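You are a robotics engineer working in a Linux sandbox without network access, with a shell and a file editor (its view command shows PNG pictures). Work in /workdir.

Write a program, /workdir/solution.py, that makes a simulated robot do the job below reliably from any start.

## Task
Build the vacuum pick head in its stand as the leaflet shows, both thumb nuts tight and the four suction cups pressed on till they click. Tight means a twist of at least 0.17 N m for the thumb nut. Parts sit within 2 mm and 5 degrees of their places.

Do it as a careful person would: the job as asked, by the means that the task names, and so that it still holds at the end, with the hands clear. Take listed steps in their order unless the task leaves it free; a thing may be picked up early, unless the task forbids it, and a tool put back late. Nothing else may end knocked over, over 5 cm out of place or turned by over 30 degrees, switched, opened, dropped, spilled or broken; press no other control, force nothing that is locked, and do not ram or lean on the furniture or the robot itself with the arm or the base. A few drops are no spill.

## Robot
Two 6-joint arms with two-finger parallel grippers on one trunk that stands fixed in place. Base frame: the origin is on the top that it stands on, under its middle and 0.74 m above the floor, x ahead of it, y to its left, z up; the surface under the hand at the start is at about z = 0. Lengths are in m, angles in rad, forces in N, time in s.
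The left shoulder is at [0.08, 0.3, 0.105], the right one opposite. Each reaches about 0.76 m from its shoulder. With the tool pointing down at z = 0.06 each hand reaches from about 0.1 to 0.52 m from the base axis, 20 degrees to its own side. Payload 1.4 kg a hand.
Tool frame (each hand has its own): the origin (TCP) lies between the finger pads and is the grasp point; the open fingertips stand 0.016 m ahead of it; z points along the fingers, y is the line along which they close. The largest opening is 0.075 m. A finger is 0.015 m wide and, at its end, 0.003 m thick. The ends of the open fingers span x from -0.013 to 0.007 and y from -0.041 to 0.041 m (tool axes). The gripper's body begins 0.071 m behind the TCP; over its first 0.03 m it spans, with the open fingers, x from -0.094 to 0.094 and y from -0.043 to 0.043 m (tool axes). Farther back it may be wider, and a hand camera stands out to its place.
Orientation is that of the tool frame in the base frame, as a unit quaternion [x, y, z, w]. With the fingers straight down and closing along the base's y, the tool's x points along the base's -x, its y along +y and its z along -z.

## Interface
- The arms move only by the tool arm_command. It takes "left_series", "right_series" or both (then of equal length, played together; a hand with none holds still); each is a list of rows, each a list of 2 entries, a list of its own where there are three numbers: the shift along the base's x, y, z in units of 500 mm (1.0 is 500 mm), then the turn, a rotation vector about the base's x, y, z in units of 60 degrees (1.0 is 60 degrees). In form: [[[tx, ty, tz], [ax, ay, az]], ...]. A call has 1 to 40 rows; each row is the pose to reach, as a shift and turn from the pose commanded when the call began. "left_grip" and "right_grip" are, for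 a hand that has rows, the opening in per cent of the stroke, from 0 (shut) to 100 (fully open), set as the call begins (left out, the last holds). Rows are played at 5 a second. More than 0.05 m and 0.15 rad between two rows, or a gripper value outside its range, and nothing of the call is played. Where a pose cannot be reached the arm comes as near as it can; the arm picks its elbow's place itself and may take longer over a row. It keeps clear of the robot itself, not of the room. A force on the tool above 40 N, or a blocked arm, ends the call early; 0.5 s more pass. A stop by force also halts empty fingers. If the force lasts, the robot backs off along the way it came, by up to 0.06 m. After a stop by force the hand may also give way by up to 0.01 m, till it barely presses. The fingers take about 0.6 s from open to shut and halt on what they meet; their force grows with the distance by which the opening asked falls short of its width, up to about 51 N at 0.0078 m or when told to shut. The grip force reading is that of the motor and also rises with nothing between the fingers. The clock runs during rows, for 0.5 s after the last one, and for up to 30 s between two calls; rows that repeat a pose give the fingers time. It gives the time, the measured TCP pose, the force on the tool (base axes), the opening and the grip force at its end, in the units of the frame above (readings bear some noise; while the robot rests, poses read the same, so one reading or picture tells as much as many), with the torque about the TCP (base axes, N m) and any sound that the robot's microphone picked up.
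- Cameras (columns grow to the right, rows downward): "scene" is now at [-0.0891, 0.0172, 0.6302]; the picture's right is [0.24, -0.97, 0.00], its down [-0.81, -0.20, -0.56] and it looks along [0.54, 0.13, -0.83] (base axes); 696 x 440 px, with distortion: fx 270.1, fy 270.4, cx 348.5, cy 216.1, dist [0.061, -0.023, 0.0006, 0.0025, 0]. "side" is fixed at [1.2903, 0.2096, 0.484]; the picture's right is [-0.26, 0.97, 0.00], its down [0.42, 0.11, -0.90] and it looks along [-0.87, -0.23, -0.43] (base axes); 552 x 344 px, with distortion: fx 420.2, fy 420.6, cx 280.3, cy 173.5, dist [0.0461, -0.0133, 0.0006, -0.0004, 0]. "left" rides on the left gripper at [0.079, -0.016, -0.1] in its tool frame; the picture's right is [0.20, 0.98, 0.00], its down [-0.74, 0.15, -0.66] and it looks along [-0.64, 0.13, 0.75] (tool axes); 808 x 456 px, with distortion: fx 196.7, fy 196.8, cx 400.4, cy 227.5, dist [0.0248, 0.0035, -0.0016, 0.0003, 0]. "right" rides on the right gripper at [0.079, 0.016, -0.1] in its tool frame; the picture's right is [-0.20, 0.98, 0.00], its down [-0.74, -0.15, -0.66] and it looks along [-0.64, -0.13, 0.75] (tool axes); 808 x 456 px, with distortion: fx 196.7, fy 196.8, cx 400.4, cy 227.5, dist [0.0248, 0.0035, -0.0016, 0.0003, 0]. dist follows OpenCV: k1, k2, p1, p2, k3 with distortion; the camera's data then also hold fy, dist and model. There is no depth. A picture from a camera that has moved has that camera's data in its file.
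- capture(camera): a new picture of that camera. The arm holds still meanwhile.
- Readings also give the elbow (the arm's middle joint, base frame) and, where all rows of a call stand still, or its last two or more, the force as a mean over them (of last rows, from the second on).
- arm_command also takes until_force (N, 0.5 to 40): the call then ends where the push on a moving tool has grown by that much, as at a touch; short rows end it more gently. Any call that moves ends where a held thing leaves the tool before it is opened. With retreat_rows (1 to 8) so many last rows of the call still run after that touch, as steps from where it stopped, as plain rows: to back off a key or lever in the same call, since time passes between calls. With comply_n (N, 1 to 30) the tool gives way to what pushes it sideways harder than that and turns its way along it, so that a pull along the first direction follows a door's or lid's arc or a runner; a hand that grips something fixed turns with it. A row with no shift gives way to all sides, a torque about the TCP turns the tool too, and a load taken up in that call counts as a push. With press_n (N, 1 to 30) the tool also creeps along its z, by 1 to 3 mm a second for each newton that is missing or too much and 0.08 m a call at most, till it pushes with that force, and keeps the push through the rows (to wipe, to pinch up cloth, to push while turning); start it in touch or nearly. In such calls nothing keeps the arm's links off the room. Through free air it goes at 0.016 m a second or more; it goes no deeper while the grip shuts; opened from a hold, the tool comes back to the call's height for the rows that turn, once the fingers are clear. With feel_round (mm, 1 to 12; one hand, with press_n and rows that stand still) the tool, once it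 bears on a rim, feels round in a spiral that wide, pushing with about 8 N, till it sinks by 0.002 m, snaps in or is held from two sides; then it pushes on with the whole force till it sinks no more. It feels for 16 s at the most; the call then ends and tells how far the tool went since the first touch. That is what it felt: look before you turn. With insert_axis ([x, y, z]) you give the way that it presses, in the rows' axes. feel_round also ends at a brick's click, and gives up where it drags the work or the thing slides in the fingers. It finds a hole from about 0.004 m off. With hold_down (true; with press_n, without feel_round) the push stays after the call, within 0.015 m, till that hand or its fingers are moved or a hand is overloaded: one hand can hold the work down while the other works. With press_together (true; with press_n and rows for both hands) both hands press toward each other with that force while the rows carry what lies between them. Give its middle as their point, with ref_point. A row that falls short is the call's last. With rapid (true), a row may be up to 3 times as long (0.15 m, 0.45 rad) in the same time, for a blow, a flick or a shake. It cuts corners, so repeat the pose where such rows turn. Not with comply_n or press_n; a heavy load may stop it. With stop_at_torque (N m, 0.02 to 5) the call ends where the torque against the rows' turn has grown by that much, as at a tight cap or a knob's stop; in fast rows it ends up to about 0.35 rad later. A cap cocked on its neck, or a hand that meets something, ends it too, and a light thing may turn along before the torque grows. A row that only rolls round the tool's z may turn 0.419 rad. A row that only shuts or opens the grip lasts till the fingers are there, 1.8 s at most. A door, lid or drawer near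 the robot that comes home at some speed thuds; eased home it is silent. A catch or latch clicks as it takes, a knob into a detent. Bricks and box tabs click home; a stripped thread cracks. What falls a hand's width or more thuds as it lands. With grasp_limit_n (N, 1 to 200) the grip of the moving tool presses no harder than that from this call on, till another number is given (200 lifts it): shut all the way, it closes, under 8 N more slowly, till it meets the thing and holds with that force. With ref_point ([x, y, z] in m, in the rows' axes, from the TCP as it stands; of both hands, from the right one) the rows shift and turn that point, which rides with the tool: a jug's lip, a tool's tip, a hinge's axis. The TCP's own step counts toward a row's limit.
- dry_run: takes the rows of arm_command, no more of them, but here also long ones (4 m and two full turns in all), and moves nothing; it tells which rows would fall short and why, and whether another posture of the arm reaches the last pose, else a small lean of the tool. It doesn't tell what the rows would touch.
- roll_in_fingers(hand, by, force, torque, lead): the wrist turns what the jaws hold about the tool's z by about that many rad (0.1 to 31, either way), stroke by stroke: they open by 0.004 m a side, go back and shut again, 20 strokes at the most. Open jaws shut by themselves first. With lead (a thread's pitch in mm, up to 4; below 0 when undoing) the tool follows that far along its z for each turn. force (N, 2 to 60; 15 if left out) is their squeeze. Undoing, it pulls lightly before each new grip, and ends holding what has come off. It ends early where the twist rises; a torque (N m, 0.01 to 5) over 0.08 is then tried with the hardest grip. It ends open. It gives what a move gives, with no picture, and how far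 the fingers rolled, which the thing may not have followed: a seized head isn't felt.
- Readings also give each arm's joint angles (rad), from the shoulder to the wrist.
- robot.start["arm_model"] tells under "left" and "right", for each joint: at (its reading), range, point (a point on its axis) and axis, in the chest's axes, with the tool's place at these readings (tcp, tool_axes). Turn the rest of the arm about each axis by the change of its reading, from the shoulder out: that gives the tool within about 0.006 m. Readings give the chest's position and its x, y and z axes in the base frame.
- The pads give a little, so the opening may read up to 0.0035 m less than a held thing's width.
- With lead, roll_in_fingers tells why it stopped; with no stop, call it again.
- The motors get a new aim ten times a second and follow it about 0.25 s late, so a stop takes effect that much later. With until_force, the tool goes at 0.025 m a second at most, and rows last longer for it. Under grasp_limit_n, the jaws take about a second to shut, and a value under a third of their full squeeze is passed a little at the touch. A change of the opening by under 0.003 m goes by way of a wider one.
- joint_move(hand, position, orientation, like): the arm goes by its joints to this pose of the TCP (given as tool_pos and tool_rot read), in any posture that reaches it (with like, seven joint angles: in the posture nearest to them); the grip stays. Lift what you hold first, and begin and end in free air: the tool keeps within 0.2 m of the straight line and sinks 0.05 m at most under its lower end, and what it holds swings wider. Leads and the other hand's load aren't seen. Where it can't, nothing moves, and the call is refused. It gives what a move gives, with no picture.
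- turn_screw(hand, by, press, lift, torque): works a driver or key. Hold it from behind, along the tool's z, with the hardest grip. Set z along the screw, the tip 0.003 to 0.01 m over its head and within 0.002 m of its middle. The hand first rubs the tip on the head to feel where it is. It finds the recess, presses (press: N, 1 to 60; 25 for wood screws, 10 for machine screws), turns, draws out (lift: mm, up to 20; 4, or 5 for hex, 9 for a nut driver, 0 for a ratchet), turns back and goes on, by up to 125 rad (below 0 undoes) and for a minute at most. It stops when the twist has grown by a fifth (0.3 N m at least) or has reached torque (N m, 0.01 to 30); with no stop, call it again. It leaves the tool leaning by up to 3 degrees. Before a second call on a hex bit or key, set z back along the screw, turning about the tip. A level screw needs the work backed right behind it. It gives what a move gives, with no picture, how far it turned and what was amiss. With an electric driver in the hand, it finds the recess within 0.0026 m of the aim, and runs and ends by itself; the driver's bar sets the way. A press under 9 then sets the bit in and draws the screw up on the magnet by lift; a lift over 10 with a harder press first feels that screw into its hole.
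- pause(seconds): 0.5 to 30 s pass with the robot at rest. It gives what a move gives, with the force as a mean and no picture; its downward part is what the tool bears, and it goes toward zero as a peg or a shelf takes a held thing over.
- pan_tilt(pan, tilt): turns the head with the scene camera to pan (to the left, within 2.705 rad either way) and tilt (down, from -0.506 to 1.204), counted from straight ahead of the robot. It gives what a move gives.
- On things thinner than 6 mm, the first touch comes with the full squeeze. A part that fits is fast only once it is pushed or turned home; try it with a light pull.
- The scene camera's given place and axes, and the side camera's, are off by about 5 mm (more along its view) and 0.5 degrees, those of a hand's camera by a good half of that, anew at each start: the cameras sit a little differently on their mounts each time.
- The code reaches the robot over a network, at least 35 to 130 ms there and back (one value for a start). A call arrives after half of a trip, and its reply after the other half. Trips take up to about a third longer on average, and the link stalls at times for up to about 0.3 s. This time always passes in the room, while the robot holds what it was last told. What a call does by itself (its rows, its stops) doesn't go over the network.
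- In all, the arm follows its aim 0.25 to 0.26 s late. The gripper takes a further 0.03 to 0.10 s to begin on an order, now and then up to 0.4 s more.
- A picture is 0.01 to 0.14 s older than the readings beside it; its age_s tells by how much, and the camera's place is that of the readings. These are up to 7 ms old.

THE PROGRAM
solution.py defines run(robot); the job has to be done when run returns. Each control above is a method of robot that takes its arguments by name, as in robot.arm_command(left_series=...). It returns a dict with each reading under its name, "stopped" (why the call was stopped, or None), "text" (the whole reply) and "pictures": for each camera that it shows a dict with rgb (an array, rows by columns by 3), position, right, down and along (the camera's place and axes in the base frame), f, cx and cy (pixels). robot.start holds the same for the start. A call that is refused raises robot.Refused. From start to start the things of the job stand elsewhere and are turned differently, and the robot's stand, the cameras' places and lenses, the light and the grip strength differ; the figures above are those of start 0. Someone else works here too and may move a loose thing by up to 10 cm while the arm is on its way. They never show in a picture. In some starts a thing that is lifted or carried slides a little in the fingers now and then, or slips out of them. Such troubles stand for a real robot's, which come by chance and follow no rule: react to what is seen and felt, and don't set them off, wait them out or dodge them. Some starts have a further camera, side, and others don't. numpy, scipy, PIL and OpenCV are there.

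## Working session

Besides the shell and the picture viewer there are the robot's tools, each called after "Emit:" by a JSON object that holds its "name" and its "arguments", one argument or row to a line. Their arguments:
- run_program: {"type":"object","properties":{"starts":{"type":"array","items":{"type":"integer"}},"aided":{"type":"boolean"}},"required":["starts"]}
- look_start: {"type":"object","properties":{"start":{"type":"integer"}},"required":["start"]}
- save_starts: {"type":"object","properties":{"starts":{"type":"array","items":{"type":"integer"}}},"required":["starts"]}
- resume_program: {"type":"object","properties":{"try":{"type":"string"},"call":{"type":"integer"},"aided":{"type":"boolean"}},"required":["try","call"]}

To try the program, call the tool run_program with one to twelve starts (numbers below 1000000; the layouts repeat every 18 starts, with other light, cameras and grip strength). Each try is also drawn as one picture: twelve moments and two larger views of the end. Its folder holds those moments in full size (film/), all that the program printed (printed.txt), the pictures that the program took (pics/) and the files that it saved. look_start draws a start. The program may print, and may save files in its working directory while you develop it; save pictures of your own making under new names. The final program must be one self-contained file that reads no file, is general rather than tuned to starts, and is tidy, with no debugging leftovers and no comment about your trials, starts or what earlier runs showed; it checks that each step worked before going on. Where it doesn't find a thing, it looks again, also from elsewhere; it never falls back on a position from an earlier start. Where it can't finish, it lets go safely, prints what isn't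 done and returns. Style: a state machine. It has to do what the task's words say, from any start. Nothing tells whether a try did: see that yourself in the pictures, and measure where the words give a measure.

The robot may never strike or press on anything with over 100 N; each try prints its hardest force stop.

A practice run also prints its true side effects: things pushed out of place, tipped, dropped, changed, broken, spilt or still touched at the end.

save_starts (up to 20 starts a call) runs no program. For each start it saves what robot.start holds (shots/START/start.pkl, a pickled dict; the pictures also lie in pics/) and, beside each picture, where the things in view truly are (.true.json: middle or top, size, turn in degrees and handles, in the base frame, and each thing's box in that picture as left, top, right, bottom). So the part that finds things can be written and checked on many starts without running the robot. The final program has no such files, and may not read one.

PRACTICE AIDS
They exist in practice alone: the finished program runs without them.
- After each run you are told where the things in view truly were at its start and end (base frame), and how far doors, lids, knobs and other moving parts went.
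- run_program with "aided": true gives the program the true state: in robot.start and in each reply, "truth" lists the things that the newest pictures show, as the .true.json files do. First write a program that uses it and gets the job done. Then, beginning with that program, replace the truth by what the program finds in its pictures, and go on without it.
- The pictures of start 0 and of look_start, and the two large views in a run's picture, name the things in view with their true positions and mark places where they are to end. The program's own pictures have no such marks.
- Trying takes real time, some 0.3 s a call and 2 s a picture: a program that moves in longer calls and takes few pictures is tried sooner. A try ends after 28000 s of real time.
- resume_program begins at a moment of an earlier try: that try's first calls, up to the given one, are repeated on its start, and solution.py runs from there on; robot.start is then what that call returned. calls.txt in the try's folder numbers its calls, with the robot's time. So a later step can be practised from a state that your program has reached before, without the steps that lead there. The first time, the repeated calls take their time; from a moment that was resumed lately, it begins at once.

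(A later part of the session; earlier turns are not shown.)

```bash
cd /workdir/dev; cat p_plan.py p_grasp.py
```

```text
# ---------------------------------------------------------------- clearances and ways

PARKED = {"left": np.array([-1.75, 0, 1.5, 1.3, np.pi / 2, 0]), "right": np.array([0, -0.7, 2.0, 1.3, np.pi / 2, 0])}
LOOKOUTS = [np.array([yaw, -0.35, 1.7, 1.48, np.pi / 2, 0]) for yaw in (0.1, 0.9)]
WALL_BEHIND_STAND = 0.515


class Room:
    """What one hand has to keep clear of, with the other arm where it is or else parked."""

    def __init__(self, hand, but=(), parked=False):
        world = hand.world
        self.hand, other = hand, world.other(hand)
        self.solids = world.solids(but)
        self.fixed = np.vstack([MAST_BALLS, *arm_balls(other.side, PARKED[other.side] if parked else other.q, other.width)])
        self.foot, self.offsets = hand.errors(None)
        self.wall = None
        if world.one("leaflet") and world.one("stand"):
            stand = world.one("stand").pose()
            back = stand[:3, 1] * np.sign(stand[:3, 1] @ (world.one("leaflet").pose() - stand)[:3, 3])
            self.wall = np.r_[back, 1], back @ stand[:3, 3] + WALL_BEHIND_STAND

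    def gaps_to_things(self, balls):
        gaps = balls[:, 2] - balls[:, 3]
        if self.wall:
            gaps = np.minimum(gaps, self.wall[1] - balls @ self.wall[0])
        for shape, back, size in self.solids:
            own = moved_balls(back, balls)
            near = np.linalg.norm(own[:, :3], axis=1) - own[:, 3] < size + 0.05
            if near.any():
                gaps[near] = np.minimum(gaps[near], shape.gaps(own[near]) - (0.025 if size > 0.2 else 0))
        return gaps

    def gaps(self, q, width, load=None, sway=0.0):
        """At these readings, the clearance of the fingertips and of the rest from the things, from the robot and from the shoulder.

        The gripper may sway by the given angle about its fingertips."""
        upper, fore, gripper = (moved_balls(self.foot, b) for b in arm_balls(self.hand.side, q + self.offsets, width))
        gripper[:, 3] += sway * np.linalg.norm(gripper[:, :3] - gripper[:2, :3].mean(0), axis=1)
        if load is not None:
            gripper = np.vstack([gripper, moved_balls(self.hand.pose_at(q), load)])
        moving = np.vstack([gripper, fore, upper[5:]])
        gaps = self.gaps_to_things(moving)
        own = min(gap_between(gripper, upper), gap_between(moving, self.fixed))
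        return np.array([gaps[:FINGERTIP_BALLS].min(), gaps[FINGERTIP_BALLS:].min(), own, gap_between(gripper, upper[:4])])

    def risk(self, q, width, sway=0.0):
        """A cost for how narrow things are at these readings, and for postures like those that have failed."""
        tips, rest, own, shoulder = self.gaps(q, width, sway=sway)
        if min(tips, rest) < 0.0005 or own < 0.012:
            return np.inf
        failed = sum(2 * np.exp(-(norm(q - other) / 0.35) ** 2) for other in self.hand.shunned)
        return 0.002 / (tips + 0.001) + 0.008 / (rest + 0.003) + 4 * np.exp(-min(own, shoulder - 0.028) / 0.015) + failed

    def way(self, start, goal, width, load=None):
        """Readings to pass on the way between two postures, or None."""
        ends = np.array([self.gaps(q, width, load) - 0.002 for q in (start, goal)])
        points = np.array([self.hand.pose_at(q)[:3, 3] for q in (start, goal)])
        rng = np.random.default_rng(1)

        def free(a, b, wanted):
            count = int(np.abs((b - a) * (1, 1, 1, 0.5, 0.4, 0.3)).max() / 0.02) + 2
            for q in rng.permutation(np.linspace(a, b, count)):
                away = np.maximum(np.linalg.norm(self.hand.pose_at(q)[:3, 3] - points, axis=1) - 0.01, 0)
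                needed = np.minimum(wanted, (ends + np.outer(away, (0.25, 0.25, 0.1, 0.1))).min(0))
                if (self.gaps(q, width, load) < needed).any():
                    return False
            return True

        def raised(q, angle):
            return np.clip(q + angle * np.array([0, -1, 0, 0.3, 0, 0]), LOW + 0.05, HIGH - 0.05)

        def lifted(q, height):
            above = self.hand.joints_to(shifted(self.hand.pose_at(q), height * UP), 0.03)
            return raised(q, 2.5 * height) if above is None else above

        routes = [[]] + [[up(start, a * size), up(goal, a * size)] for a in (1, 2, 4) for up, size in ((lifted, 0.03), (raised, 0.13))]
        for _ in range(100):
            middle = raised(start + rng.uniform(0, 1, 6) * (goal - start) + rng.normal(0, 0.25, 6), rng.uniform(0.1, 0.8))
            routes.append([lifted(start, rng.uniform(0, 0.1)), middle, lifted(goal, rng.uniform(0, 0.1))])
        for wanted in ((0.025, 0.025, 0.05, 0.065), (0.012, 0.012, 0.03, 0.05)):
            for route in routes:
                stops = [start, *route, goal]
                if all(free(a, b, wanted) for a, b in zip(stops, stops[1:])):
                    return stops[1:]
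        return None


def travel(hand, goal, width=None, pace=0.11):
    """Takes the hand, with what it holds, to these readings by a free way."""
    if goal is None:
        raise Trouble("a pose is out of reach")
    if not hand.aim_known:
        hand.take_command()
    hand.bound_for = goal
    stops = Room(hand).way(hand.q, goal, max(hand.width, width or 0), hand.load())
    if stops is None:
        raise Trouble("no free way")
    stops = np.array([hand.q, *stops])
    along = np.r_[0, np.cumsum(np.abs(np.diff(stops, axis=0) * (1.3, 1.3, 1.3, 0.9, 0.9, 0.9)).max(1) + 1e-9)]
    share = np.linspace(0, 1, int(1.25 * along[-1] / pace) + 3)[1:]
    eased = share - 0.15 * np.sin(2 * np.pi * share) * (np.abs(share - 0.5) / 0.5) ** 0.5 / 1.6
    path = np.column_stack([np.interp(eased * along[-1], along, column) for column in stops.T])
    hand.follow(list(path), hold=3, width=width)


def fold(hand, goal):
    """Takes the arm straight to a posture that is drawn in and high."""
    hand.follow(list(np.linspace(hand.q, goal, int(np.abs(goal - hand.q).max() / 0.1) + 2)[1:]), hold=3)


def park(hand):
    if np.abs(hand.q - PARKED[hand.side]).max() > 0.2:
        travel(hand, PARKED[hand.side])


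# ---------------------------------------------------------------- ways to hold the parts

SPARE_OPENING, NUT_OPENING, STROKE_ANGLE = 0.012, 0.034, 170 * DEG
LEAST_COST, SHIFT_COST, RELAY_COST = 0.55, 2.5, 1.0     # of being anywhere, of shifting a part on its rest and of setting it down
SLIDE = 30                                  # millimetres that a long part can be drawn along its rest
PITCHES = np.r_[-25:51:5, 53:69:3] * DEG
LIFT = {"bar": 0.04, "plate": 0.03, "stem": 0.036, "cup": 0.025, "nut": 0.025}      # how far a part is raised from its place
HOVER = {"bar": 0.03, "plate": 0.058, "stem": 0.03, "cup": 0.028, "nut": 0.025}     # how high it arrives over its seat


class Grasp:
    """A way to hold a part: where the fingertips pinch it (mm), and how the tool leans and turns on it.

    The pads lie flat on the part unless they are rolled, to pinch it across its diagonal; skewed, they only straddle it."""

    def __init__(self, at, width, pitch, yaw=None, roll=0.0, skew=0.0, cost=0.0):
        self.at, self.width, self.pitch, self.yaw = np.array(at) * MM, width * MM, pitch, yaw
        self.lean, self.square, self.cost = rot_z(skew) @ rot_x(roll) @ tool_axes(0, pitch), not (roll or skew), cost
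        self.tip = np.array([1.5 + 5 * np.sin(pitch), 0, 14]) * MM

    def tool(self, part_pose, heading=None):
        """The tool's pose on the part; on a round part it has the heading, in the base frame, that is given."""
        R = rot_z(heading - yaw_of(part_pose) if self.yaw is None else self.yaw) @ self.lean
        return part_pose @ pose(R, self.at - R @ self.tip)

    def above(self, tool, height, taking=False):
        """The tool's pose so high over the given one; a long part is approached and lifted along a slant."""
        return shifted(tool, height * (UP - 0.4 * tool[:3, 2] * (1, 1, 0) * (taking and self.yaw is not None)))


class Hold(Grasp):
    """A grasp with the part as it truly sits in the fingers."""

    def __init__(self, grasp, part):
        self.__dict__.update(grasp.__dict__, part=part)

    def tool(self, part_pose, heading=None):
        back = inverse(self.part.pose_on_parent())
        turn = 0.0 if heading is None else heading - heading_of(part_pose @ back)
        return part_pose @ pose(rot_z(turn)) @ back


def side_pinch(kind, x, depth, pitch, yaw, roll=0.0, skew=0.0, cost=0.0):
    """A pinch of the bar or the plate, with the fingertips so deep past its middle line."""
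    width, height = (36, BAR_HEIGHT) if kind == "bar" else (30, PLATE_HEIGHT)
    at = np.array([x, 0, height / 2]) - depth * (rot_z(yaw) @ rot_x(roll))[:, 2]
    across = (width * np.cos(roll) + height * abs(np.sin(roll))) / np.cos(skew) + 5 * abs(np.tan(skew))
    return Grasp(at, across, pitch, yaw, roll, skew, cost + abs(pitch - 10 * DEG) + abs(x) / 60)


@lru_cache(None)
def grasps_for(kind):
    """The ways to hold a part, the surest first; held far from its middle, a long part pivots in the fingers."""
    if kind in ROUND:
        height, width = {"stem": (15, 12), "cup": (8.5, 20), "nut": (6, 24)}[kind]
        grasps = [Grasp((0, 0, height), width, pitch, cost=1.5 * abs(pitch - 10 * DEG)) for pitch in PITCHES]
        return sorted(grasps, key=lambda grasp: grasp.cost)
    if kind == "bar":       # place along it, depth, roll and cost
        ways = [(x, depth, 0, (x / 40) ** 4 + (6 - depth) / 6) for x in (0, 15, 25, 32, 40, 48, 55) for depth in (6, 3, 1)]
        ways += [(x, 7, 31, 2.5) for x in (20, 30)]
    else:
        ways = [(x, 1, 0, (x / 55) ** 4) for x in (0, 20, 32, 44, 55, 66, 82, 92)] + [(x, 4, 15, 2) for x in (0, 25, 50)]
    grasps = [side_pinch(kind, x, depth, pitch, yaw, roll * DEG, cost=cost) for along, depth, lean, cost in ways
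              for x, roll, yaw, pitch in product({along, -along}, {lean, -lean}, (0, np.pi), PITCHES)]
    return sorted(grasps, key=lambda grasp: grasp.cost)


def strain_of(q):
    """A cost for a posture near the joints' limits, a straight elbow or a bent wrist."""
    return 0.03 / min((q - LOW).min(), (HIGH - q).min()) + 0.4 / (q[2] - 0.24) ** 2 + 0.1 * abs(q[5]) + 0.2 * abs(q[4] - np.pi / 2)


def headings_at(hand, point, step):
    out = point - base_of(hand.side)
    return np.arctan2(out[1], out[0]) + np.arange(-120, 121, step) * DEG


class Station:
    """A place where a hand takes or leaves a part, with the poses that the part may have there."""

    def __init__(self, hand, part, poses, taking):
        self.hand, self.part, self.poses, self.taking = hand, part, poses, taking
        self.room, self.lift = Room(hand, but=[part], parked=True), (LIFT if taking else HOVER)[part.kind]

    def options(self, grasp):
        """The postures in reach with this grasp, the most comfortable first."""
        options = []
        for part_pose, heading in product(self.poses, [None] if grasp.yaw is not None else headings_at(self.hand, self.poses[0][:3, 3], 10)):
            tool = grasp.tool(part_pose, heading)
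            low = self.hand.joints_to(tool, 0.04)
            high = None if low is None else self.hand.joints_to(grasp.above(tool, self.lift, self.taking), 0.04)
            if high is not None:
                options.append((max(strain_of(low), strain_of(high)), part_pose, heading, tool, low, high))
        return sorted(options, key=lambda option: option[0])

    def best(self, grasp, limit=np.inf):
        """The cost, part pose and heading of the best way to be here with this grasp."""
        best, opening = (np.inf, None, None), grasp.width + SPARE_OPENING
        for cost, part_pose, heading, tool, low, high in self.options(grasp):
            if cost + 0.3 > min(best[0], limit):
                break
            gaps = self.part.shape.gaps(moved_balls(inverse(part_pose) @ tool, gripper_balls(self.hand.side, grasp.width + 0.004)))
            body = gaps[2 * len(FINGER_BALLS):].min()
            if body < 0.0005 or gaps.min() < -0.001:
                continue
            cost, risk = cost + 2 * np.exp(-body / 0.012), self.room.risk(low, opening)
            if cost + risk < best[0]:
                best = min(best, (cost + max(risk, self.room.risk(high, opening)), part_pose, heading), key=lambda b: b[0])
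        return best


class Carry:
    """The best hand and grasp for taking a part, from where it is or from another pose, to one of some poses."""

    def __init__(self, world, part, goals, start=None, limit=np.inf):
        self.part, self.cost = part, limit
        for hand in world.hands.values():
            source = Station(hand, part, [part.pose() if start is None else start], True)
            target = Station(hand, part, goals, False)
            for grasp in grasps_for(part.kind):
                if grasp.cost + 2 * LEAST_COST > self.cost:
                    break
                taking, _, heading = source.best(grasp, self.cost - grasp.cost - LEAST_COST)
                cost = grasp.cost + taking
                cost += target.best(grasp, self.cost - cost)[0] if cost + LEAST_COST < self.cost else np.inf
                if cost < self.cost:
                    self.cost, self.hand, self.grasp, self.heading = cost, hand, grasp, heading

    def tool(self, height=0.0):
        """The tool's pose for taking the part, or so high over it."""
        return self.grasp.above(self.grasp.tool(self.part.pose(), self.heading), height, True)


class Shift(Carry):
    """The best way to make a long part easy to carry: to turn it on its rest by one end and to draw it nearer."""

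    def __init__(self, world, part, goals, limit):
        self.part, self.cost, self.heading, rest = part, limit, None, part.parent.pose()
        near = -np.sign(part.pose()[:3, 0] @ part.pose()[:3, 3])
        places, depth = ((60, 78, 92), 3) if part.kind == "bar" else ((55, 92), 1)
        for turn in np.array([0, -10, 10, -20, 20]) * DEG:
            turned = pose(rot_z(turn)) @ part.local
            drawn = turned @ place(near * SLIDE, 0)
            after = Carry(world, part, goals, rest @ drawn, self.cost).cost + SHIFT_COST + abs(turn)
            for hand in world.hands.values() if after < self.cost else ():
                first, *later = (Station(hand, part, [T], True) for T in (part.pose(), rest @ turned, rest @ drawn))
                for x, yaw, pitch in product(near * np.array(places), (0, np.pi), PITCHES):
                    pinch = side_pinch(part.kind, x, depth, pitch, yaw)
                    cost = after + 0.2 * sum(station.best(pinch)[0] for station in later)
                    for skew in np.sign(turn) * np.array([0, 12, 24, 36]) * DEG if cost < self.cost else ():
                        grasp = side_pinch(part.kind, x, depth, pitch, yaw, skew=skew)
                        total = cost + abs(skew) + 0.4 * first.best(grasp)[0]
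                        if total < self.cost:
                            self.cost, self.hand, self.grasp, self.pinch = total, hand, grasp, pinch
                            self.turned, self.drawn = turned, drawn


class Relay(Carry):
    """The best way to set a part down on a free spot of the table, from where it is easy to carry on."""

    def __init__(self, world, part, goals, limit):
        self.part, self.cost = part, limit
        spots = np.mgrid[0.16:0.4:0.04, -0.16:0.3:0.04, :1, :1].reshape(4, -1).T
        spots = spots[Room(world.hands["left"], but=[part]).gaps_to_things(spots + (0, 0, 0.05, 0)) > 0.045]
        for x, y, *_ in sorted(spots, key=lambda spot: norm(spot[:2] - (0.24, 0.5 * part.pose()[1, 3])))[:24:3]:
            stop = flat_pose(x, y, 0)
            after = Carry(world, part, goals, stop, self.cost - RELAY_COST).cost + RELAY_COST
            first = Carry(world, part, [stop], limit=self.cost - after + 2 * LEAST_COST)
            if first.cost + after - 2 * LEAST_COST < self.cost - 0.01:
                self.cost, self.stop = first.cost + after - 2 * LEAST_COST, stop
                self.hand, self.grasp, self.heading = first.hand, first.grasp, first.heading


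class Strokes:
    """The best hand, lean and range of headings for turning a nut on its stud."""

    def __init__(self, world, nut, seat):
        self.nut, self.worth = nut, 0.0
        for hand, pitch in product(world.hands.values(), np.r_[0:56:5] * DEG):
            grasp = Grasp((0, 0, min(7 + 6 * pitch, 11.5)), 24, pitch)
            room, run, ease = Room(hand, but=[nut], parked=True), [], np.cos(pitch)
            for heading in headings_at(hand, seat[:3, 3], 5) if STROKE_ANGLE * ease > 1.2 * self.worth else ():
                q = hand.joints_to(grasp.tool(seat, heading), 0.05)
                cost = np.inf if q is None or q[2] < 0.72 else strain_of(q) + room.risk(q, 0.028, 0.05)
                run = (run + [(heading, cost)])[-round(STROKE_ANGLE / (5 * DEG)) - 1:] if cost < 4 else []
                worth = (run[-1][0] - run[0][0]) * ease / (1 + 0.2 * np.mean([c for _, c in run])) if len(run) > 3 else 0
                if worth > self.worth:
                    self.worth, self.hand, self.grasp, self.first, self.last = worth, hand, grasp, run[-1][0], run[0][0]
                    self.easiest = min(run[3:], key=lambda item: item[1])[0]
        if not self.worth:
            raise Trouble("no hand can turn the nut")
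        room = Room(self.hand, but=[nut], parked=True)
        postures = (self.hand.joints_to(self.grasp.tool(seat, h)) for h in np.linspace(self.last, self.first, 12))
        self.lift = np.clip(0.016 - min(room.gaps(q, NUT_OPENING)[1] for q in postures if q is not None), 0.003, 0.01)

    def tool(self, heading, height=0.0):
        return shifted(self.grasp.tool(self.nut.pose(), heading), height * UP)

    def heading(self):
        return self.easiest + wrap(heading_of(self.hand.pose()) - self.easiest)

    def path(self, end, lead=0.0, lift=0.0):
        """Readings for a swing round the nut to this heading, following a thread of this lead or else lifted on the way."""
        start = self.heading()
        headings = np.linspace(start, end, int(abs(end - start) / 0.125) + 2)
        tools = [self.tool(h, lift + lead * (h - start) / (2 * np.pi)) for h in headings]
        path = [self.hand.joints_to(tool, 0.0) for tool in (tools + [self.tool(end)] if lift else tools[1:])]
        if any(q is None for q in path):
            raise Trouble("a stroke is out of reach")
        return path
```

```bash
cd /workdir/dev; sed -n 1,300p p_job.py
```

```text
# ---------------------------------------------------------------- the job

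SEARCH_ORDER = ("leaflet", "stand", "plate rest", "board", "block", "bar rest", "nut", "nut")
NEEDED = {"bar": 1, "stem": 4, "plate": 1, "nut": 2, "cup": 4}
GRIP = {"bar": 200, "plate": 200, "stem": 30, "cup": 25, "nut": 30}                 # newtons
ENTRY = {"bar": 10, "plate": 42, "stem": SPIGOT, "cup": 10, "nut": 7}               # how high over its seat a part first meets it
HOME = {"bar": 4, "plate": 4, "stem": 5, "cup": 7, "nut": 3}                        # and under what height it is in
LEADING = {"bar": [(-90, 0, 0), (90, 0, 0)], "plate": [(-60, 0, 0), (60, 0, 0)],    # the points of it that have to line up
           "stem": [(0, 0, -SPIGOT)], "cup": [(0, 0, 0)], "nut": [(0, 0, 0)]}
PLAY = {"bar": 1.6, "plate": 1.4, "stem": 1.1, "cup": 1.4, "nut": 1.1}                # how far off it still finds its way in
PLATE_TOP = BAR_HEIGHT + FLANGE + PLATE_HEIGHT
MOST_TROUBLES = 9           # at any one step


class Seat:
    """A place for a part on another thing, or on the table."""

    def __init__(self, parent, local):
        self.parent, self.local = parent, local
        self.final = parent is not None and parent.root().kind == "stand"

    def pose(self):
        return self.local if self.parent is None else self.parent.pose() @ self.local

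    def turned(self):
        return Seat(self.parent, self.local @ pose(rot_z(np.pi)))


class Job:
    """The state machine: each state is a method that returns the name of the next."""

    def __init__(self, robot):
        self.world = World(robot)
        self.seated, self.run_down, self.tight, self.shifted, self.troubles = [], [], [], [], 0
        self.hand = self.part = self.carry = self.hold = self.source = self.seat = self.heading = self.strokes = None
        self.spot = np.zeros(3)
        self.scouted = []

    def step(self, state):
        try:
            return getattr(self, state)()
        except (Trouble, self.world.robot.Refused) as trouble:
            print(f"{state}: {trouble}")
            self.troubles += 1
            return "recover" if self.troubles <= MOST_TROUBLES else "give_up"

    def advance(self, done):
        """Notes that a step has been done with the present part."""
        done.append(self.part)
        self.troubles = 0
        for hand in self.world.hands.values():
            hand.shunned = []

    # Finding the things.

    def prepare(self):
        world = self.world
        for hand in world.hands.values():
            hand.calibrate(world.view(hand.side))
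        for hand in world.hands.values():
            hand.take_command()
            fold(hand, np.r_[hand.q[0], PARKED["right"][1:]])
        fold(world.hands["left"], PARKED["left"])
        world.call("pan_tilt", pan=0.15, tilt=1.03)
        return "survey"

    def overviews(self):
        """Pictures of the table: by the head, and then by each hand from on high."""
        world = self.world
        for hand in world.hands.values():
            park(hand)
        yield world.overview()
        for hand, posture in product(world.hands.values(), LOOKOUTS):
            with suppress(Trouble):
                park(world.other(hand))
                travel(hand, posture, STROKE)
                yield world.overview(hand)

    def cover(self, overview, root):
        for thing in self.world.things:
            if thing.root() is root:
                overview.cover(thing.shape, thing.pose())

    def find(self, overview, kind, thing):
        """Seeks a thing of this kind, which is new or else may have been moved; says whether it was found."""
        world = self.world
        loads = LOADS[kind] if thing is None else [(load.kind, load.pose_on_parent()) for load in world.loads(thing)]
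        sure, T = overview.find(kind, loads, None if thing is None or kind == "nut" else thing.pose())
        print(" ", kind, round(sure, 2), T[:2, 3], round(yaw_of(T) / DEG))
        if sure < SURE:
            return False
        if thing is None:
            thing = world.add(kind, None, T, np.zeros(6))
            for load, local in loads:
                world.add(load, thing, local, spread_of(0.3, 0.3 * (load not in ROUND), 0, 0))
        thing.put(None, T, spread_of(4, 1.0 * (kind != "nut"), 0, 0))
        world.belief.tie(thing.slot, overview.slots, overview.slopes(T, world.belief.x))
        self.cover(overview, thing)
        return True

    def survey(self):
        """Finds whatever is still needed and hasn't been found, or may have been moved."""
        world, sought = self.world, []
        for k, kind in enumerate(SEARCH_ORDER):
            thing = (world.all(kind) + [None, None])[SEARCH_ORDER[:k].count(kind)]
            if thing is None or thing.root().kind not in ("stand", "leaflet") and (kind == "nut" or world.loads(thing)):
                sought.append((kind, thing))
        for overview in self.overviews():
            for thing in world.things:
                if thing.parent is None and (thing.kind, thing) not in sought:
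                    self.cover(overview, thing)
            sought = [(kind, thing) for kind, thing in sought if not self.find(overview, kind, thing)]
            if not sought:
                return "choose"
        if any(thing is None for _, thing in sought):
            raise Trouble("not found: " + ", ".join(kind for kind, _ in sought))
        return "choose"

    def scout(self):
        """Takes the hand's measure of the stand, before the hand has to pass close by it."""
        hand, stand = self.hand, self.world.one("stand")
        point, room = stand.pose()[:3, 3], Room(hand, parked=True)
        for back in (0, 0.1, 0.2):
            postures = [hand.joints_to(pose(tool_axes(heading, pitch * DEG), point + height * UP - back * rot_z(heading)[:, 0]), 0.04)
                        for heading in headings_at(hand, point, 30)[3:6] for pitch, height in product((10, 25, 40), (0.13, 0.16))]
            postures = [q for q in postures if q is not None and room.risk(q, STROKE) < 2]
            if postures:
                break
        park(self.world.other(hand))
        travel(hand, min(postures, key=lambda q: strain_of(q) + room.risk(q, STROKE), default=None))
        self.see(stand, doubt=12)
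        self.scouted.append(hand)
        return "choose"

    # Deciding what comes next.

    def done(self, kind):
        return [part for part in self.seated if part.kind == kind]

    def free_places(self, kind, places, height):
        """The seats along the bar that have no such part yet, the farthest from the robot first."""
        bar = self.world.one("bar")
        seats = [Seat(bar, place(x, height)) for x in places]
        seats = [s for s in seats if all(norm((part.pose() - s.pose())[:2, 3]) > 0.01 for part in self.done(kind))]
        return sorted(seats, key=lambda seat: -norm(seat.pose()[:2, 3] - (0, -0.1)))

    def choose(self):
        """The leaflet's order; the plate rocks on the stems, so both nuts are run down before either is tightened."""
        world, nuts, self.hand = self.world, self.done("nut"), None
        if not self.done("bar"):
            return self.plan("bar", Seat(world.one("stand"), place(0, POCKET_FLOOR)))
        if len(self.done("stem")) < 4:
            return self.plan("stem", self.free_places("stem", HOLES, BAR_HEIGHT)[0])
        if not self.done("plate"):
            return self.plan("plate", Seat(world.one("bar"), place(0, BAR_HEIGHT + FLANGE)))
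        waiting = [nut for nut in nuts if nut not in self.run_down]
        if not waiting and len(nuts) < 2:
            return self.plan("nut", self.free_places("nut", STUDS, PLATE_TOP + THREAD_START)[-1])
        if len(self.tight) < 2:
            self.part = (waiting or [nut for nut in nuts if nut not in self.tight])[-1]
            return "reach_nut"
        if len(self.done("cup")) < 4:
            return self.plan("cup", self.free_places("cup", HOLES, BAR_HEIGHT + STEM_BODY)[0])
        return "finish"

    def plan(self, kind, seat):
        """Picks the part of this kind that is easiest to carry to the seat; one that lies askew on the stand goes first."""
        goals = [seat.pose()] if kind in ROUND else [seat.pose(), seat.turned().pose()]
        parts, carries = [part for part in self.world.all(kind) if part not in self.seated], []
        for part in [part for part in parts if part.root().kind == "stand"] or parts:
            if all(carry.cost > 3 for carry in carries):
                carries.append(Carry(self.world, part, goals))
                if kind not in ROUND and part.root().kind.endswith("rest") and part not in self.shifted and carries[0].cost > 5:
                    carries.append(Shift(self.world, part, goals, carries[0].cost))
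        carry = min(carries, key=lambda c: c.cost, default=None)
        if carry is not None and kind in ("nut", "cup") and carry.cost > 5 and carry.part not in self.shifted:
            relay = Relay(self.world, carry.part, goals, carry.cost)
            if relay.cost < carry.cost:
                carry, seat = relay, Seat(None, relay.stop)
        if carry is None or carry.cost == np.inf:
            raise Trouble(f"no hand can carry the {kind}")
        self.carry, self.hand, self.part, self.seat = carry, carry.hand, carry.part, seat
        g = carry.grasp
        print("carry", kind, carry.hand.side, round(carry.cost, 2), (g.at / MM).round(), round(g.pitch / DEG), round(g.cost, 1), g.square, type(carry).__name__, round(carries[0].cost, 1))
        return "approach" if self.hand in self.scouted else "scout"

    # Taking a part.

    def see(self, *things, doubt=4):
        if not self.world.look(self.hand, *things, doubt=doubt):
            raise Trouble(f"the {things[0].kind} isn't where it was thought to be")

    def line_up(self, thing, goal, points, tolerance):
        """Looks and corrects till these points of the tool are at their places at the goal."""
        hand = self.hand
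        for _ in range(3):
            self.see(thing)
            near = hand.off(goal(), points) < 2.5 * tolerance
            if hand.settle(goal(), points, tolerance, 3) and near:
                return
        if hand.off(goal(), points) > tolerance + 0.0015:
            raise Trouble("the hand doesn't come to its place")

    def pinch(self, width, force, rows=4):
        self.hand.grip(0, force, rows)
        if not width - 0.005 < self.hand.width < width + 0.004:
            raise Trouble("the fingers don't hold the part as they should")

    def approach(self):
        world, hand, part, carry = self.world, self.hand, self.part, self.carry
        grasp, lift, opening = carry.grasp, LIFT[part.kind], carry.grasp.width + SPARE_OPENING
        park(world.other(hand))
        high = hand.joints_to(carry.tool(0.065), 0.04)
        clear = high is not None and Room(hand).risk(high, opening) < 1.5
        travel(hand, high if clear else hand.joints_to(carry.tool(lift)), opening)
        if part.root().kind != "stand":
            part.root().doubt(2)
        self.see(part, doubt=12)
        if clear:
            hand.move(carry.tool(lift - 0.003), 0.06)
            self.see(part)
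        hand.settle(carry.tool(lift - 0.006), [grasp.tip], 0.002, 2)
        hand.move(carry.tool(0.001))
        self.line_up(part, carry.tool, [grasp.tip], 0.0012)
        return "shift" if isinstance(carry, Shift) else "take"

    def drag(self, tool, force):
        """Moves the hand to this pose, with a force for the friction of what it moves along."""
        hand = self.hand
        way = (tool - hand.pose())[:3, 3] * (1, 1, 0)
        hand.move(tool, 0.02, learn=False, effort=force * (way / norm(way) + 0.5 * UP * (hand.width < self.carry.pinch.width + 0.004))
                  @ hand.slopes(self.carry.pinch.tip)[:3])

    def shift(self):
        """Turns the part with the open fingers, then pinches its end and draws it nearer."""
        hand, part, shift, rest = self.hand, self.part, self.carry, self.part.parent
        self.shifted.append(part)
        if not np.allclose(shift.turned, part.local):
            self.drag(shift.pinch.tool(rest.pose() @ shift.turned), 0.2 * WEIGHTS[part.kind])
        self.pinch(shift.pinch.width, 20)
        self.drag(shift.pinch.tool(rest.pose() @ shift.drawn), 0.4 * WEIGHTS[part.kind])
        hand.relax()
        hand.grip(shift.pinch.width + SPARE_OPENING)
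        local = inverse(rest.pose()) @ hand.pose() @ inverse(shift.pinch.tool(pose()))
        part.put(rest, flat_pose(*local[:2, 3], yaw_of(local), part.local[2, 3]), spread_of(4, 3, 0, 0))
        rest.doubt(3)
        hand.move(shift.pinch.above(hand.pose(), LIFT[part.kind], True))
        self.see(part, rest, doubt=12)
        return "choose"

    def take(self):
        hand, part, grasp = self.hand, self.part, self.carry.grasp
        self.pinch(grasp.width, GRIP[part.kind])
        self.world.look(hand, part, doubt=0)
        if part.root().kind != "stand":
            self.source = Seat(part.parent, part.pose_on_parent())
        self.attach()
        hand.move(grasp.above(hand.pose(), LIFT[part.kind], True))
        part.doubt(0.5)
        self.see(part)
        return "bring"

    def attach(self):
        """The part now goes with the hand; the pads have drawn it to their middle and, lying flat, squared it."""
        hand, part, grasp = self.hand, self.part, self.carry.grasp
        local = inverse(hand.pose()) @ part.pose()
        across = np.array([0, 1.0, 0]) - local[1, 2] * local[:3, 2] if part.kind in ROUND else local[:3, 1] * np.sign(local[1, 1])
        R = rot_of(np.cross(across / norm(across), (0, 1, 0)) * grasp.square) @ local[:3, :3]
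        part.put(hand, pose(R, apply(local, grasp.at) * (1, 0, 1) - R @ grasp.at), spread_of(1.5, 4) * (not grasp.square))
        part.doubt(1, 1.0)
        hand.held, hand.weight, self.hold = part, WEIGHTS[part.kind], Hold(grasp, part)

    # Putting it in its seat.

    def goal(self, height=0.0):
        """The tool's pose that has the held part so high over its seat."""
        return shifted(self.hold.tool(self.seat.pose(), self.heading), self.spot + height * UP)

    def points(self):
        return apply(self.part.pose_on_parent(), np.array(LEADING[self.part.kind]) * MM)

    def heights(self):
        return self.hand.miss(self.goal(), self.points())[:, 2]

    def bring(self):
        hand, part, seat = self.hand, self.part, self.seat
        poses = [seat.pose()] if part.kind in ROUND else [seat.pose(), seat.turned().pose()]
        cost, best, self.heading = Station(hand, part, poses, False).best(self.hold)
        if cost == np.inf:
            raise Trouble(f"the {part.kind} can't be brought to its seat as it is held")
        self.seat, self.spot = seat if best is poses[0] else seat.turned(), np.zeros(3)
        if seat.final and part.kind not in ROUND:
            self.peek()
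        travel(hand, hand.joints_to(self.goal(HOVER[part.kind])))
        part.doubt(0.5)
        if seat.final and seat.parent.kind == "bar":
            seat.parent.doubt(0.4)
        self.see(part, *[seat.parent.root()] if seat.parent else ())
        hand.move(self.goal(ENTRY[part.kind] * MM + 0.007))
```

```bash
cd /workdir/dev; sed -n 300,580p p_job.py
```

```text
        hand.move(self.goal(ENTRY[part.kind] * MM + 0.007))
        self.see(part)
        return "insert"

    def peek(self):
        """Looks at the stand from beside the seat, since from right above it a long part hides most of it."""
        hand, above = self.hand, self.goal(HOVER[self.part.kind] + 0.012)
        room, load = Room(hand), hand.load()
        tools = [turned_about(shifted(above, side * aside * above[:3, 1]), self.seat.pose()[:3, 3], turn)
                 for side, (aside, turn) in product((-1, 1), ((0.045, 0), (0.02, 0.4), (0.02, -0.4)))]
        postures = [q for q in (hand.joints_to(tool, 0.04) for tool in tools) if q is not None and room.gaps(q, hand.width, load).min() > 0.012]
        if postures:
            travel(hand, min(postures, key=lambda q: strain_of(q) + room.risk(q, hand.width)))
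            self.part.doubt(0.5)
            self.see(self.part, self.seat.parent.root())

    def next_spot(self, failed):
        """Where to try, off the seat's seen place: the likeliest spot after tries at these readings have landed on its rim."""
        hand, points, size = self.hand, self.points(), PLAY[self.part.kind] * MM
        grid = np.mgrid[-4:4.1:0.25, -4:4.1:0.25, :1].reshape(3, -1).T * size
        odds = np.exp(-0.5 * np.sum((grid / (1.5 * size)) ** 2, axis=1))

        def catch(spot):
            return np.exp(-(np.linalg.norm((grid - spot)[:, :2], axis=1) / size) ** 4)

        for q in failed:
            odds *= 1 - 0.85 * catch((apply(hand.pose_at(q), points) - apply(self.goal(), points)).mean(0) + self.spot)
        return max(grid, key=lambda spot: catch(spot) @ odds)

    def insert(self):
        hand, entry, failed, self.world.heard = self.hand, ENTRY[self.part.kind] * MM, [], ""
        for _ in range(7):
            hand.nudge(self.goal(entry + 0.004), self.points())
            self.line_up(self.part, lambda: self.goal(entry + 0.003), self.points(), 0.9 * PLAY[self.part.kind] * MM)
            if self.lower():
                return "press" if self.part.kind == "cup" and self.seat.final else "release"
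            failed.append(hand.q + hand.slack)
            hand.move(self.goal(entry + 0.007))
            self.part.doubt(0.7)
            self.see(self.part)
            self.spot = self.next_spot(failed)
            print("  spot", (self.spot / MM).round(1))
        raise Trouble(f"the {self.part.kind} doesn't go into its seat")

    def clicked(self):
        return self.part.kind == "cup" and "snap" in self.world.heard

    def push(self, force, step=0.004, stir=0.0):
        """One step down with this force behind it, after stirring the part round so wide a circle; gives how far it sank."""
        hand, before, middle = self.hand, self.heights().mean(), self.points().mean(0)
        path = [turned_about(shifted(self.goal(before - 0.002), stir * rot_z(a)[:, 0]), self.seat.pose()[:3, 3],
                             stir / 0.12 * np.sin(2 * a) * (self.part.kind not in ROUND))
                for a in np.linspace(0, 2 * np.pi, 13) if stir]
        path = [hand.joints_to(T, 0.0) for T in path + [self.goal(before - step)]]
        if any(q is None for q in path):
            raise Trouble("a pose is out of reach")
        hand.follow(path, hold=1, learn=False, effort=-force * hand.slopes(middle)[2])
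        print("   push", force, stir, (self.heights() / MM).round(1))
        return before - self.heights().mean()

    def sink(self, rim, home):
        """Lets the part down till it stops; where it catches, pushes harder, and under the rim also stirs it."""
        caught = 0
        for _ in range(40):
            stir = min(caught - 1.5, 3.5) * MM if caught > 2 else 0.0
            sank = self.push(2 * min(caught, 2), 0.006 if self.part.kind == "plate" else 0.004, stir)
            caught = caught + 1 if sank < 0.001 else min(caught, 1) if sank > 0.003 else caught
            top = self.heights().max()
            if self.clicked() or caught > (1 if top < home - 0.001 else 6 if top < rim else 2):
                return

    def lower(self):
        """Says whether the part could be let down into its seat."""
        rim, home = (ENTRY[self.part.kind] - 3) * MM, HOME[self.part.kind] * MM
        for _ in range(2):
            self.sink(rim, home)
            self.part.doubt(0.5)
            self.world.look(self.hand, self.part)
            print("  depth", (self.heights() / MM).round(1))
            if self.clicked() or not home <= self.heights().max() < rim:
                break
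        return self.clicked() or self.heights().max() < home

    def press(self):
        for force, stir in ((5, 0), (8, 0), (11, 0), (11, 0.001), (14, 0), (17, 0), (20, 0)):
            if not self.clicked():
                self.push(force, 0.002, stir)
        if not self.clicked():
            raise Trouble("the cup doesn't click")
        return "release"

    def open_up(self):
        hand = self.hand
        hand.weight = 0.0
        hand.relax()
        hand.grip(hand.width + SPARE_OPENING)
        hand.held = None

    def release(self):
        world, hand, part, seat = self.world, self.hand, self.part, self.seat
        self.open_up()
        part.put(seat.parent, seat.local, spread_of(1.0, 0.5, 1.5, 1))
        world.look(hand, part, doubt=0)
        hand.rise(HOVER[part.kind])
        self.see(part, doubt=0)
        error = world.belief.x[part.slot]
        print("seated", part.kind, error * 1000)
        if seat.final:
            points = np.array(LEADING[part.kind]) * MM
            rise = (apply(small_pose(error), points) - points)[:, 2]
            if not self.clicked() and (np.abs(rise).max() > 0.004 or norm(error[3:5]) > 8 * DEG):
                raise Trouble(f"the {part.kind} hasn't stayed in its seat")
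            play = flat_pose(error[0], error[1], error[5]) if part.kind == "bar" else pose()
            part.put(seat.parent, seat.local @ play, spread_of(0.4, 0.15, 0.6 if part.kind == "nut" else 0.1, 0.1))
            self.advance(self.seated)
        elif isinstance(self.carry, Relay):
            self.shifted.append(part)
        return "choose"

    # Turning the nuts.

    def clearance(self):
        """How high the nut stands over the plate."""
        return self.part.pose_on_parent()[2, 3] - PLATE_TOP * MM

    def reach_nut(self):
        world, nut = self.world, self.part
        strokes = self.strokes = Strokes(world, nut, shifted(nut.pose(), -self.clearance() * UP))
        hand = self.hand = strokes.hand
        print("strokes", hand.side, round(strokes.grasp.pitch / DEG), round(strokes.first / DEG), round(strokes.last / DEG), round(strokes.easiest / DEG))
        park(world.other(hand))
        travel(hand, hand.joints_to(strokes.tool(strokes.easiest, 0.022)), NUT_OPENING)
        self.see(nut, doubt=0)
        hand.settle(strokes.tool(strokes.easiest, 0.018), [strokes.grasp.tip], 0.002, 2)
        hand.move(strokes.tool(strokes.easiest, 0.001))
        self.line_up(nut, lambda: strokes.tool(strokes.easiest), [strokes.grasp.tip], 0.0015)
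        return "tighten" if nut in self.run_down else "screw"

    def swing_to(self, heading):
        """Takes the open fingers round the nut."""
        hand, strokes = self.hand, self.strokes
        if not hand.aim_known:
            hand.grip(NUT_OPENING, 200, 1)
            hand.take_command()
        hand.follow([hand.q + hand.slack] * 2 + strokes.path(heading, lift=strokes.lift), hold=1, width=NUT_OPENING, grasp_limit_n=200)
        hand.settle(strokes.tool(heading), [strokes.grasp.tip], 0.0025, 2, 1)

    def stroke(self, angle):
        """Grips the nut and turns it by this angle at most; says whether it turned freely."""
        hand, nut, strokes = self.hand, self.part, self.strokes
        self.swing_to(min(strokes.first, max(strokes.last + angle, strokes.easiest + angle / 2)))
        self.pinch(0.024, 20, 2)
        start = strokes.heading()
        free = hand.follow(strokes.path(max(start - angle, strokes.last), THREAD_LEAD * MM), hold=1, learn=False, stop_at_torque=0.2)
        nut.local = shifted(nut.local, THREAD_LEAD * MM * (strokes.heading() - start) / (2 * np.pi) * UP)
        self.world.belief.loosen(nut.slot[2:3], [0.06 * MM])
        print("   stroke", free, round((start - strokes.heading()) / DEG), round(self.clearance() / MM, 2))
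        return free

    def screw(self):
        """Runs the nut down till it is just clear of the plate."""
        turned = 0.0
        for _ in range(140):
            angle = (self.clearance() - 0.0008) / (THREAD_LEAD * MM) * 2 * np.pi
            if angle < 0.5:
                self.advance(self.run_down)
                return "tighten" if len(self.run_down) == 2 else "leave_nut"
            free = self.stroke(angle)
            turned += min(angle, self.strokes.first - self.strokes.last)
            if not free or turned > min(5.0, angle - 0.5):
                self.see(self.part, doubt=0)
                turned = 0.0
        raise Trouble("the nut doesn't go down")

    def tighten(self):
        for _ in range(40):
            if not self.stroke(np.pi) and self.twist():
                self.advance(self.tight)
                return "leave_nut"
        raise Trouble("the nut doesn't get tight")

    def twist(self):
        """Twists the nut with a known torque and a firm grip; says whether it holds against that."""
        hand, strokes = self.hand, self.strokes
        self.swing_to(strokes.easiest)
        self.pinch(0.024, 45)
        for torque in (0.1, 0.2, 0.3, 0.4, 0.4, 0.4):
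            before = strokes.heading()
            hand.move(turned_about(hand.pose(), self.part.pose()[:3, 3], -0.005), learn=False,
                      effort=-torque * hand.slopes(strokes.grasp.tip)[5])
            print("   twist", torque, round((before - strokes.heading()) / DEG, 1))
            if strokes.easiest - strokes.heading() > 15 * DEG:
                return False
        return before - strokes.heading() < 1.0 * DEG

    def leave_nut(self):
        hand, strokes = self.hand, self.strokes
        hand.relax()
        self.swing_to(strokes.easiest)
        hand.move(strokes.tool(strokes.easiest, 0.022))
        self.see(self.part, doubt=0)
        print("nut at", round(self.clearance() / MM, 2))
        return "choose"

    # When something has gone wrong.

    def recover(self):
        """Gets the hand clear and goes on from where that leaves the job."""
        hand, part = self.hand, self.part
        if hand is None:
            return "survey"
        if not hand.aim_known:
            hand.take_command()
        if hand.bound_for is not None:
            hand.shunned.append(hand.bound_for)
        if hand.held is None:
            return "withdraw"
        if hand.width < 0.6 * self.hold.width - 0.002:
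            return "miss"
        if self.seat.final and self.clicked():
            return "release"
        if hand.pose()[2, 3] < 0.17:
            hand.rise(HOVER[part.kind])
        part.doubt(2)
        self.see(part, doubt=8)
        if self.troubles % 3 == 0:
            self.seat = self.source
        return "bring"

    def withdraw(self):
        hand = self.hand
        hand.relax()
        hand.grip(max(hand.width, NUT_OPENING if self.part.kind in ROUND else 0.05))
        if hand.pose()[2, 3] < 0.15:
            hand.rise(0.04)
        self.hand = None
        return "survey"

    def miss(self):
        """The part has left the fingers."""
        hand, part = self.hand, self.part
        hand.held, hand.weight = None, 0.0
        part.put(self.source.parent, self.source.local, spread_of(3, 2, 0, 0))
        hand.grip(self.hold.width + SPARE_OPENING)
        self.world.look(hand, part, doubt=12)
        self.world.view("scene")
        return "withdraw"

    def give_up(self):
        """Sets down what is held and says what isn't done."""
        hand = self.hand
        if hand is not None and hand.held is not None:
            with suppress(Trouble, self.world.robot.Refused):
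                for _ in range(40):
                    height = hand.pose()[2, 3]
                    hand.move(shifted(hand.pose(), -0.008 * UP), learn=False)
                    if height - hand.pose()[2, 3] < 0.002:
                        break
            with suppress(Trouble, self.world.robot.Refused):
                self.open_up()
                hand.rise(0.04)
        left = [f"{count - len(self.done(kind))} {kind} to fit" for kind, count in NEEDED.items() if len(self.done(kind)) < count]
        print("Not done:", ", ".join(left + [f"{2 - len(self.tight)} nut to tighten"] * (len(self.tight) < 2)))
        return "finish"

    def finish(self):
        for hand in self.world.hands.values():
            with suppress(Trouble, self.world.robot.Refused):
                park(hand)
        return None


def run(robot):
    job, state = Job(robot), "prepare"
    while state:
        state = job.step(state)
```

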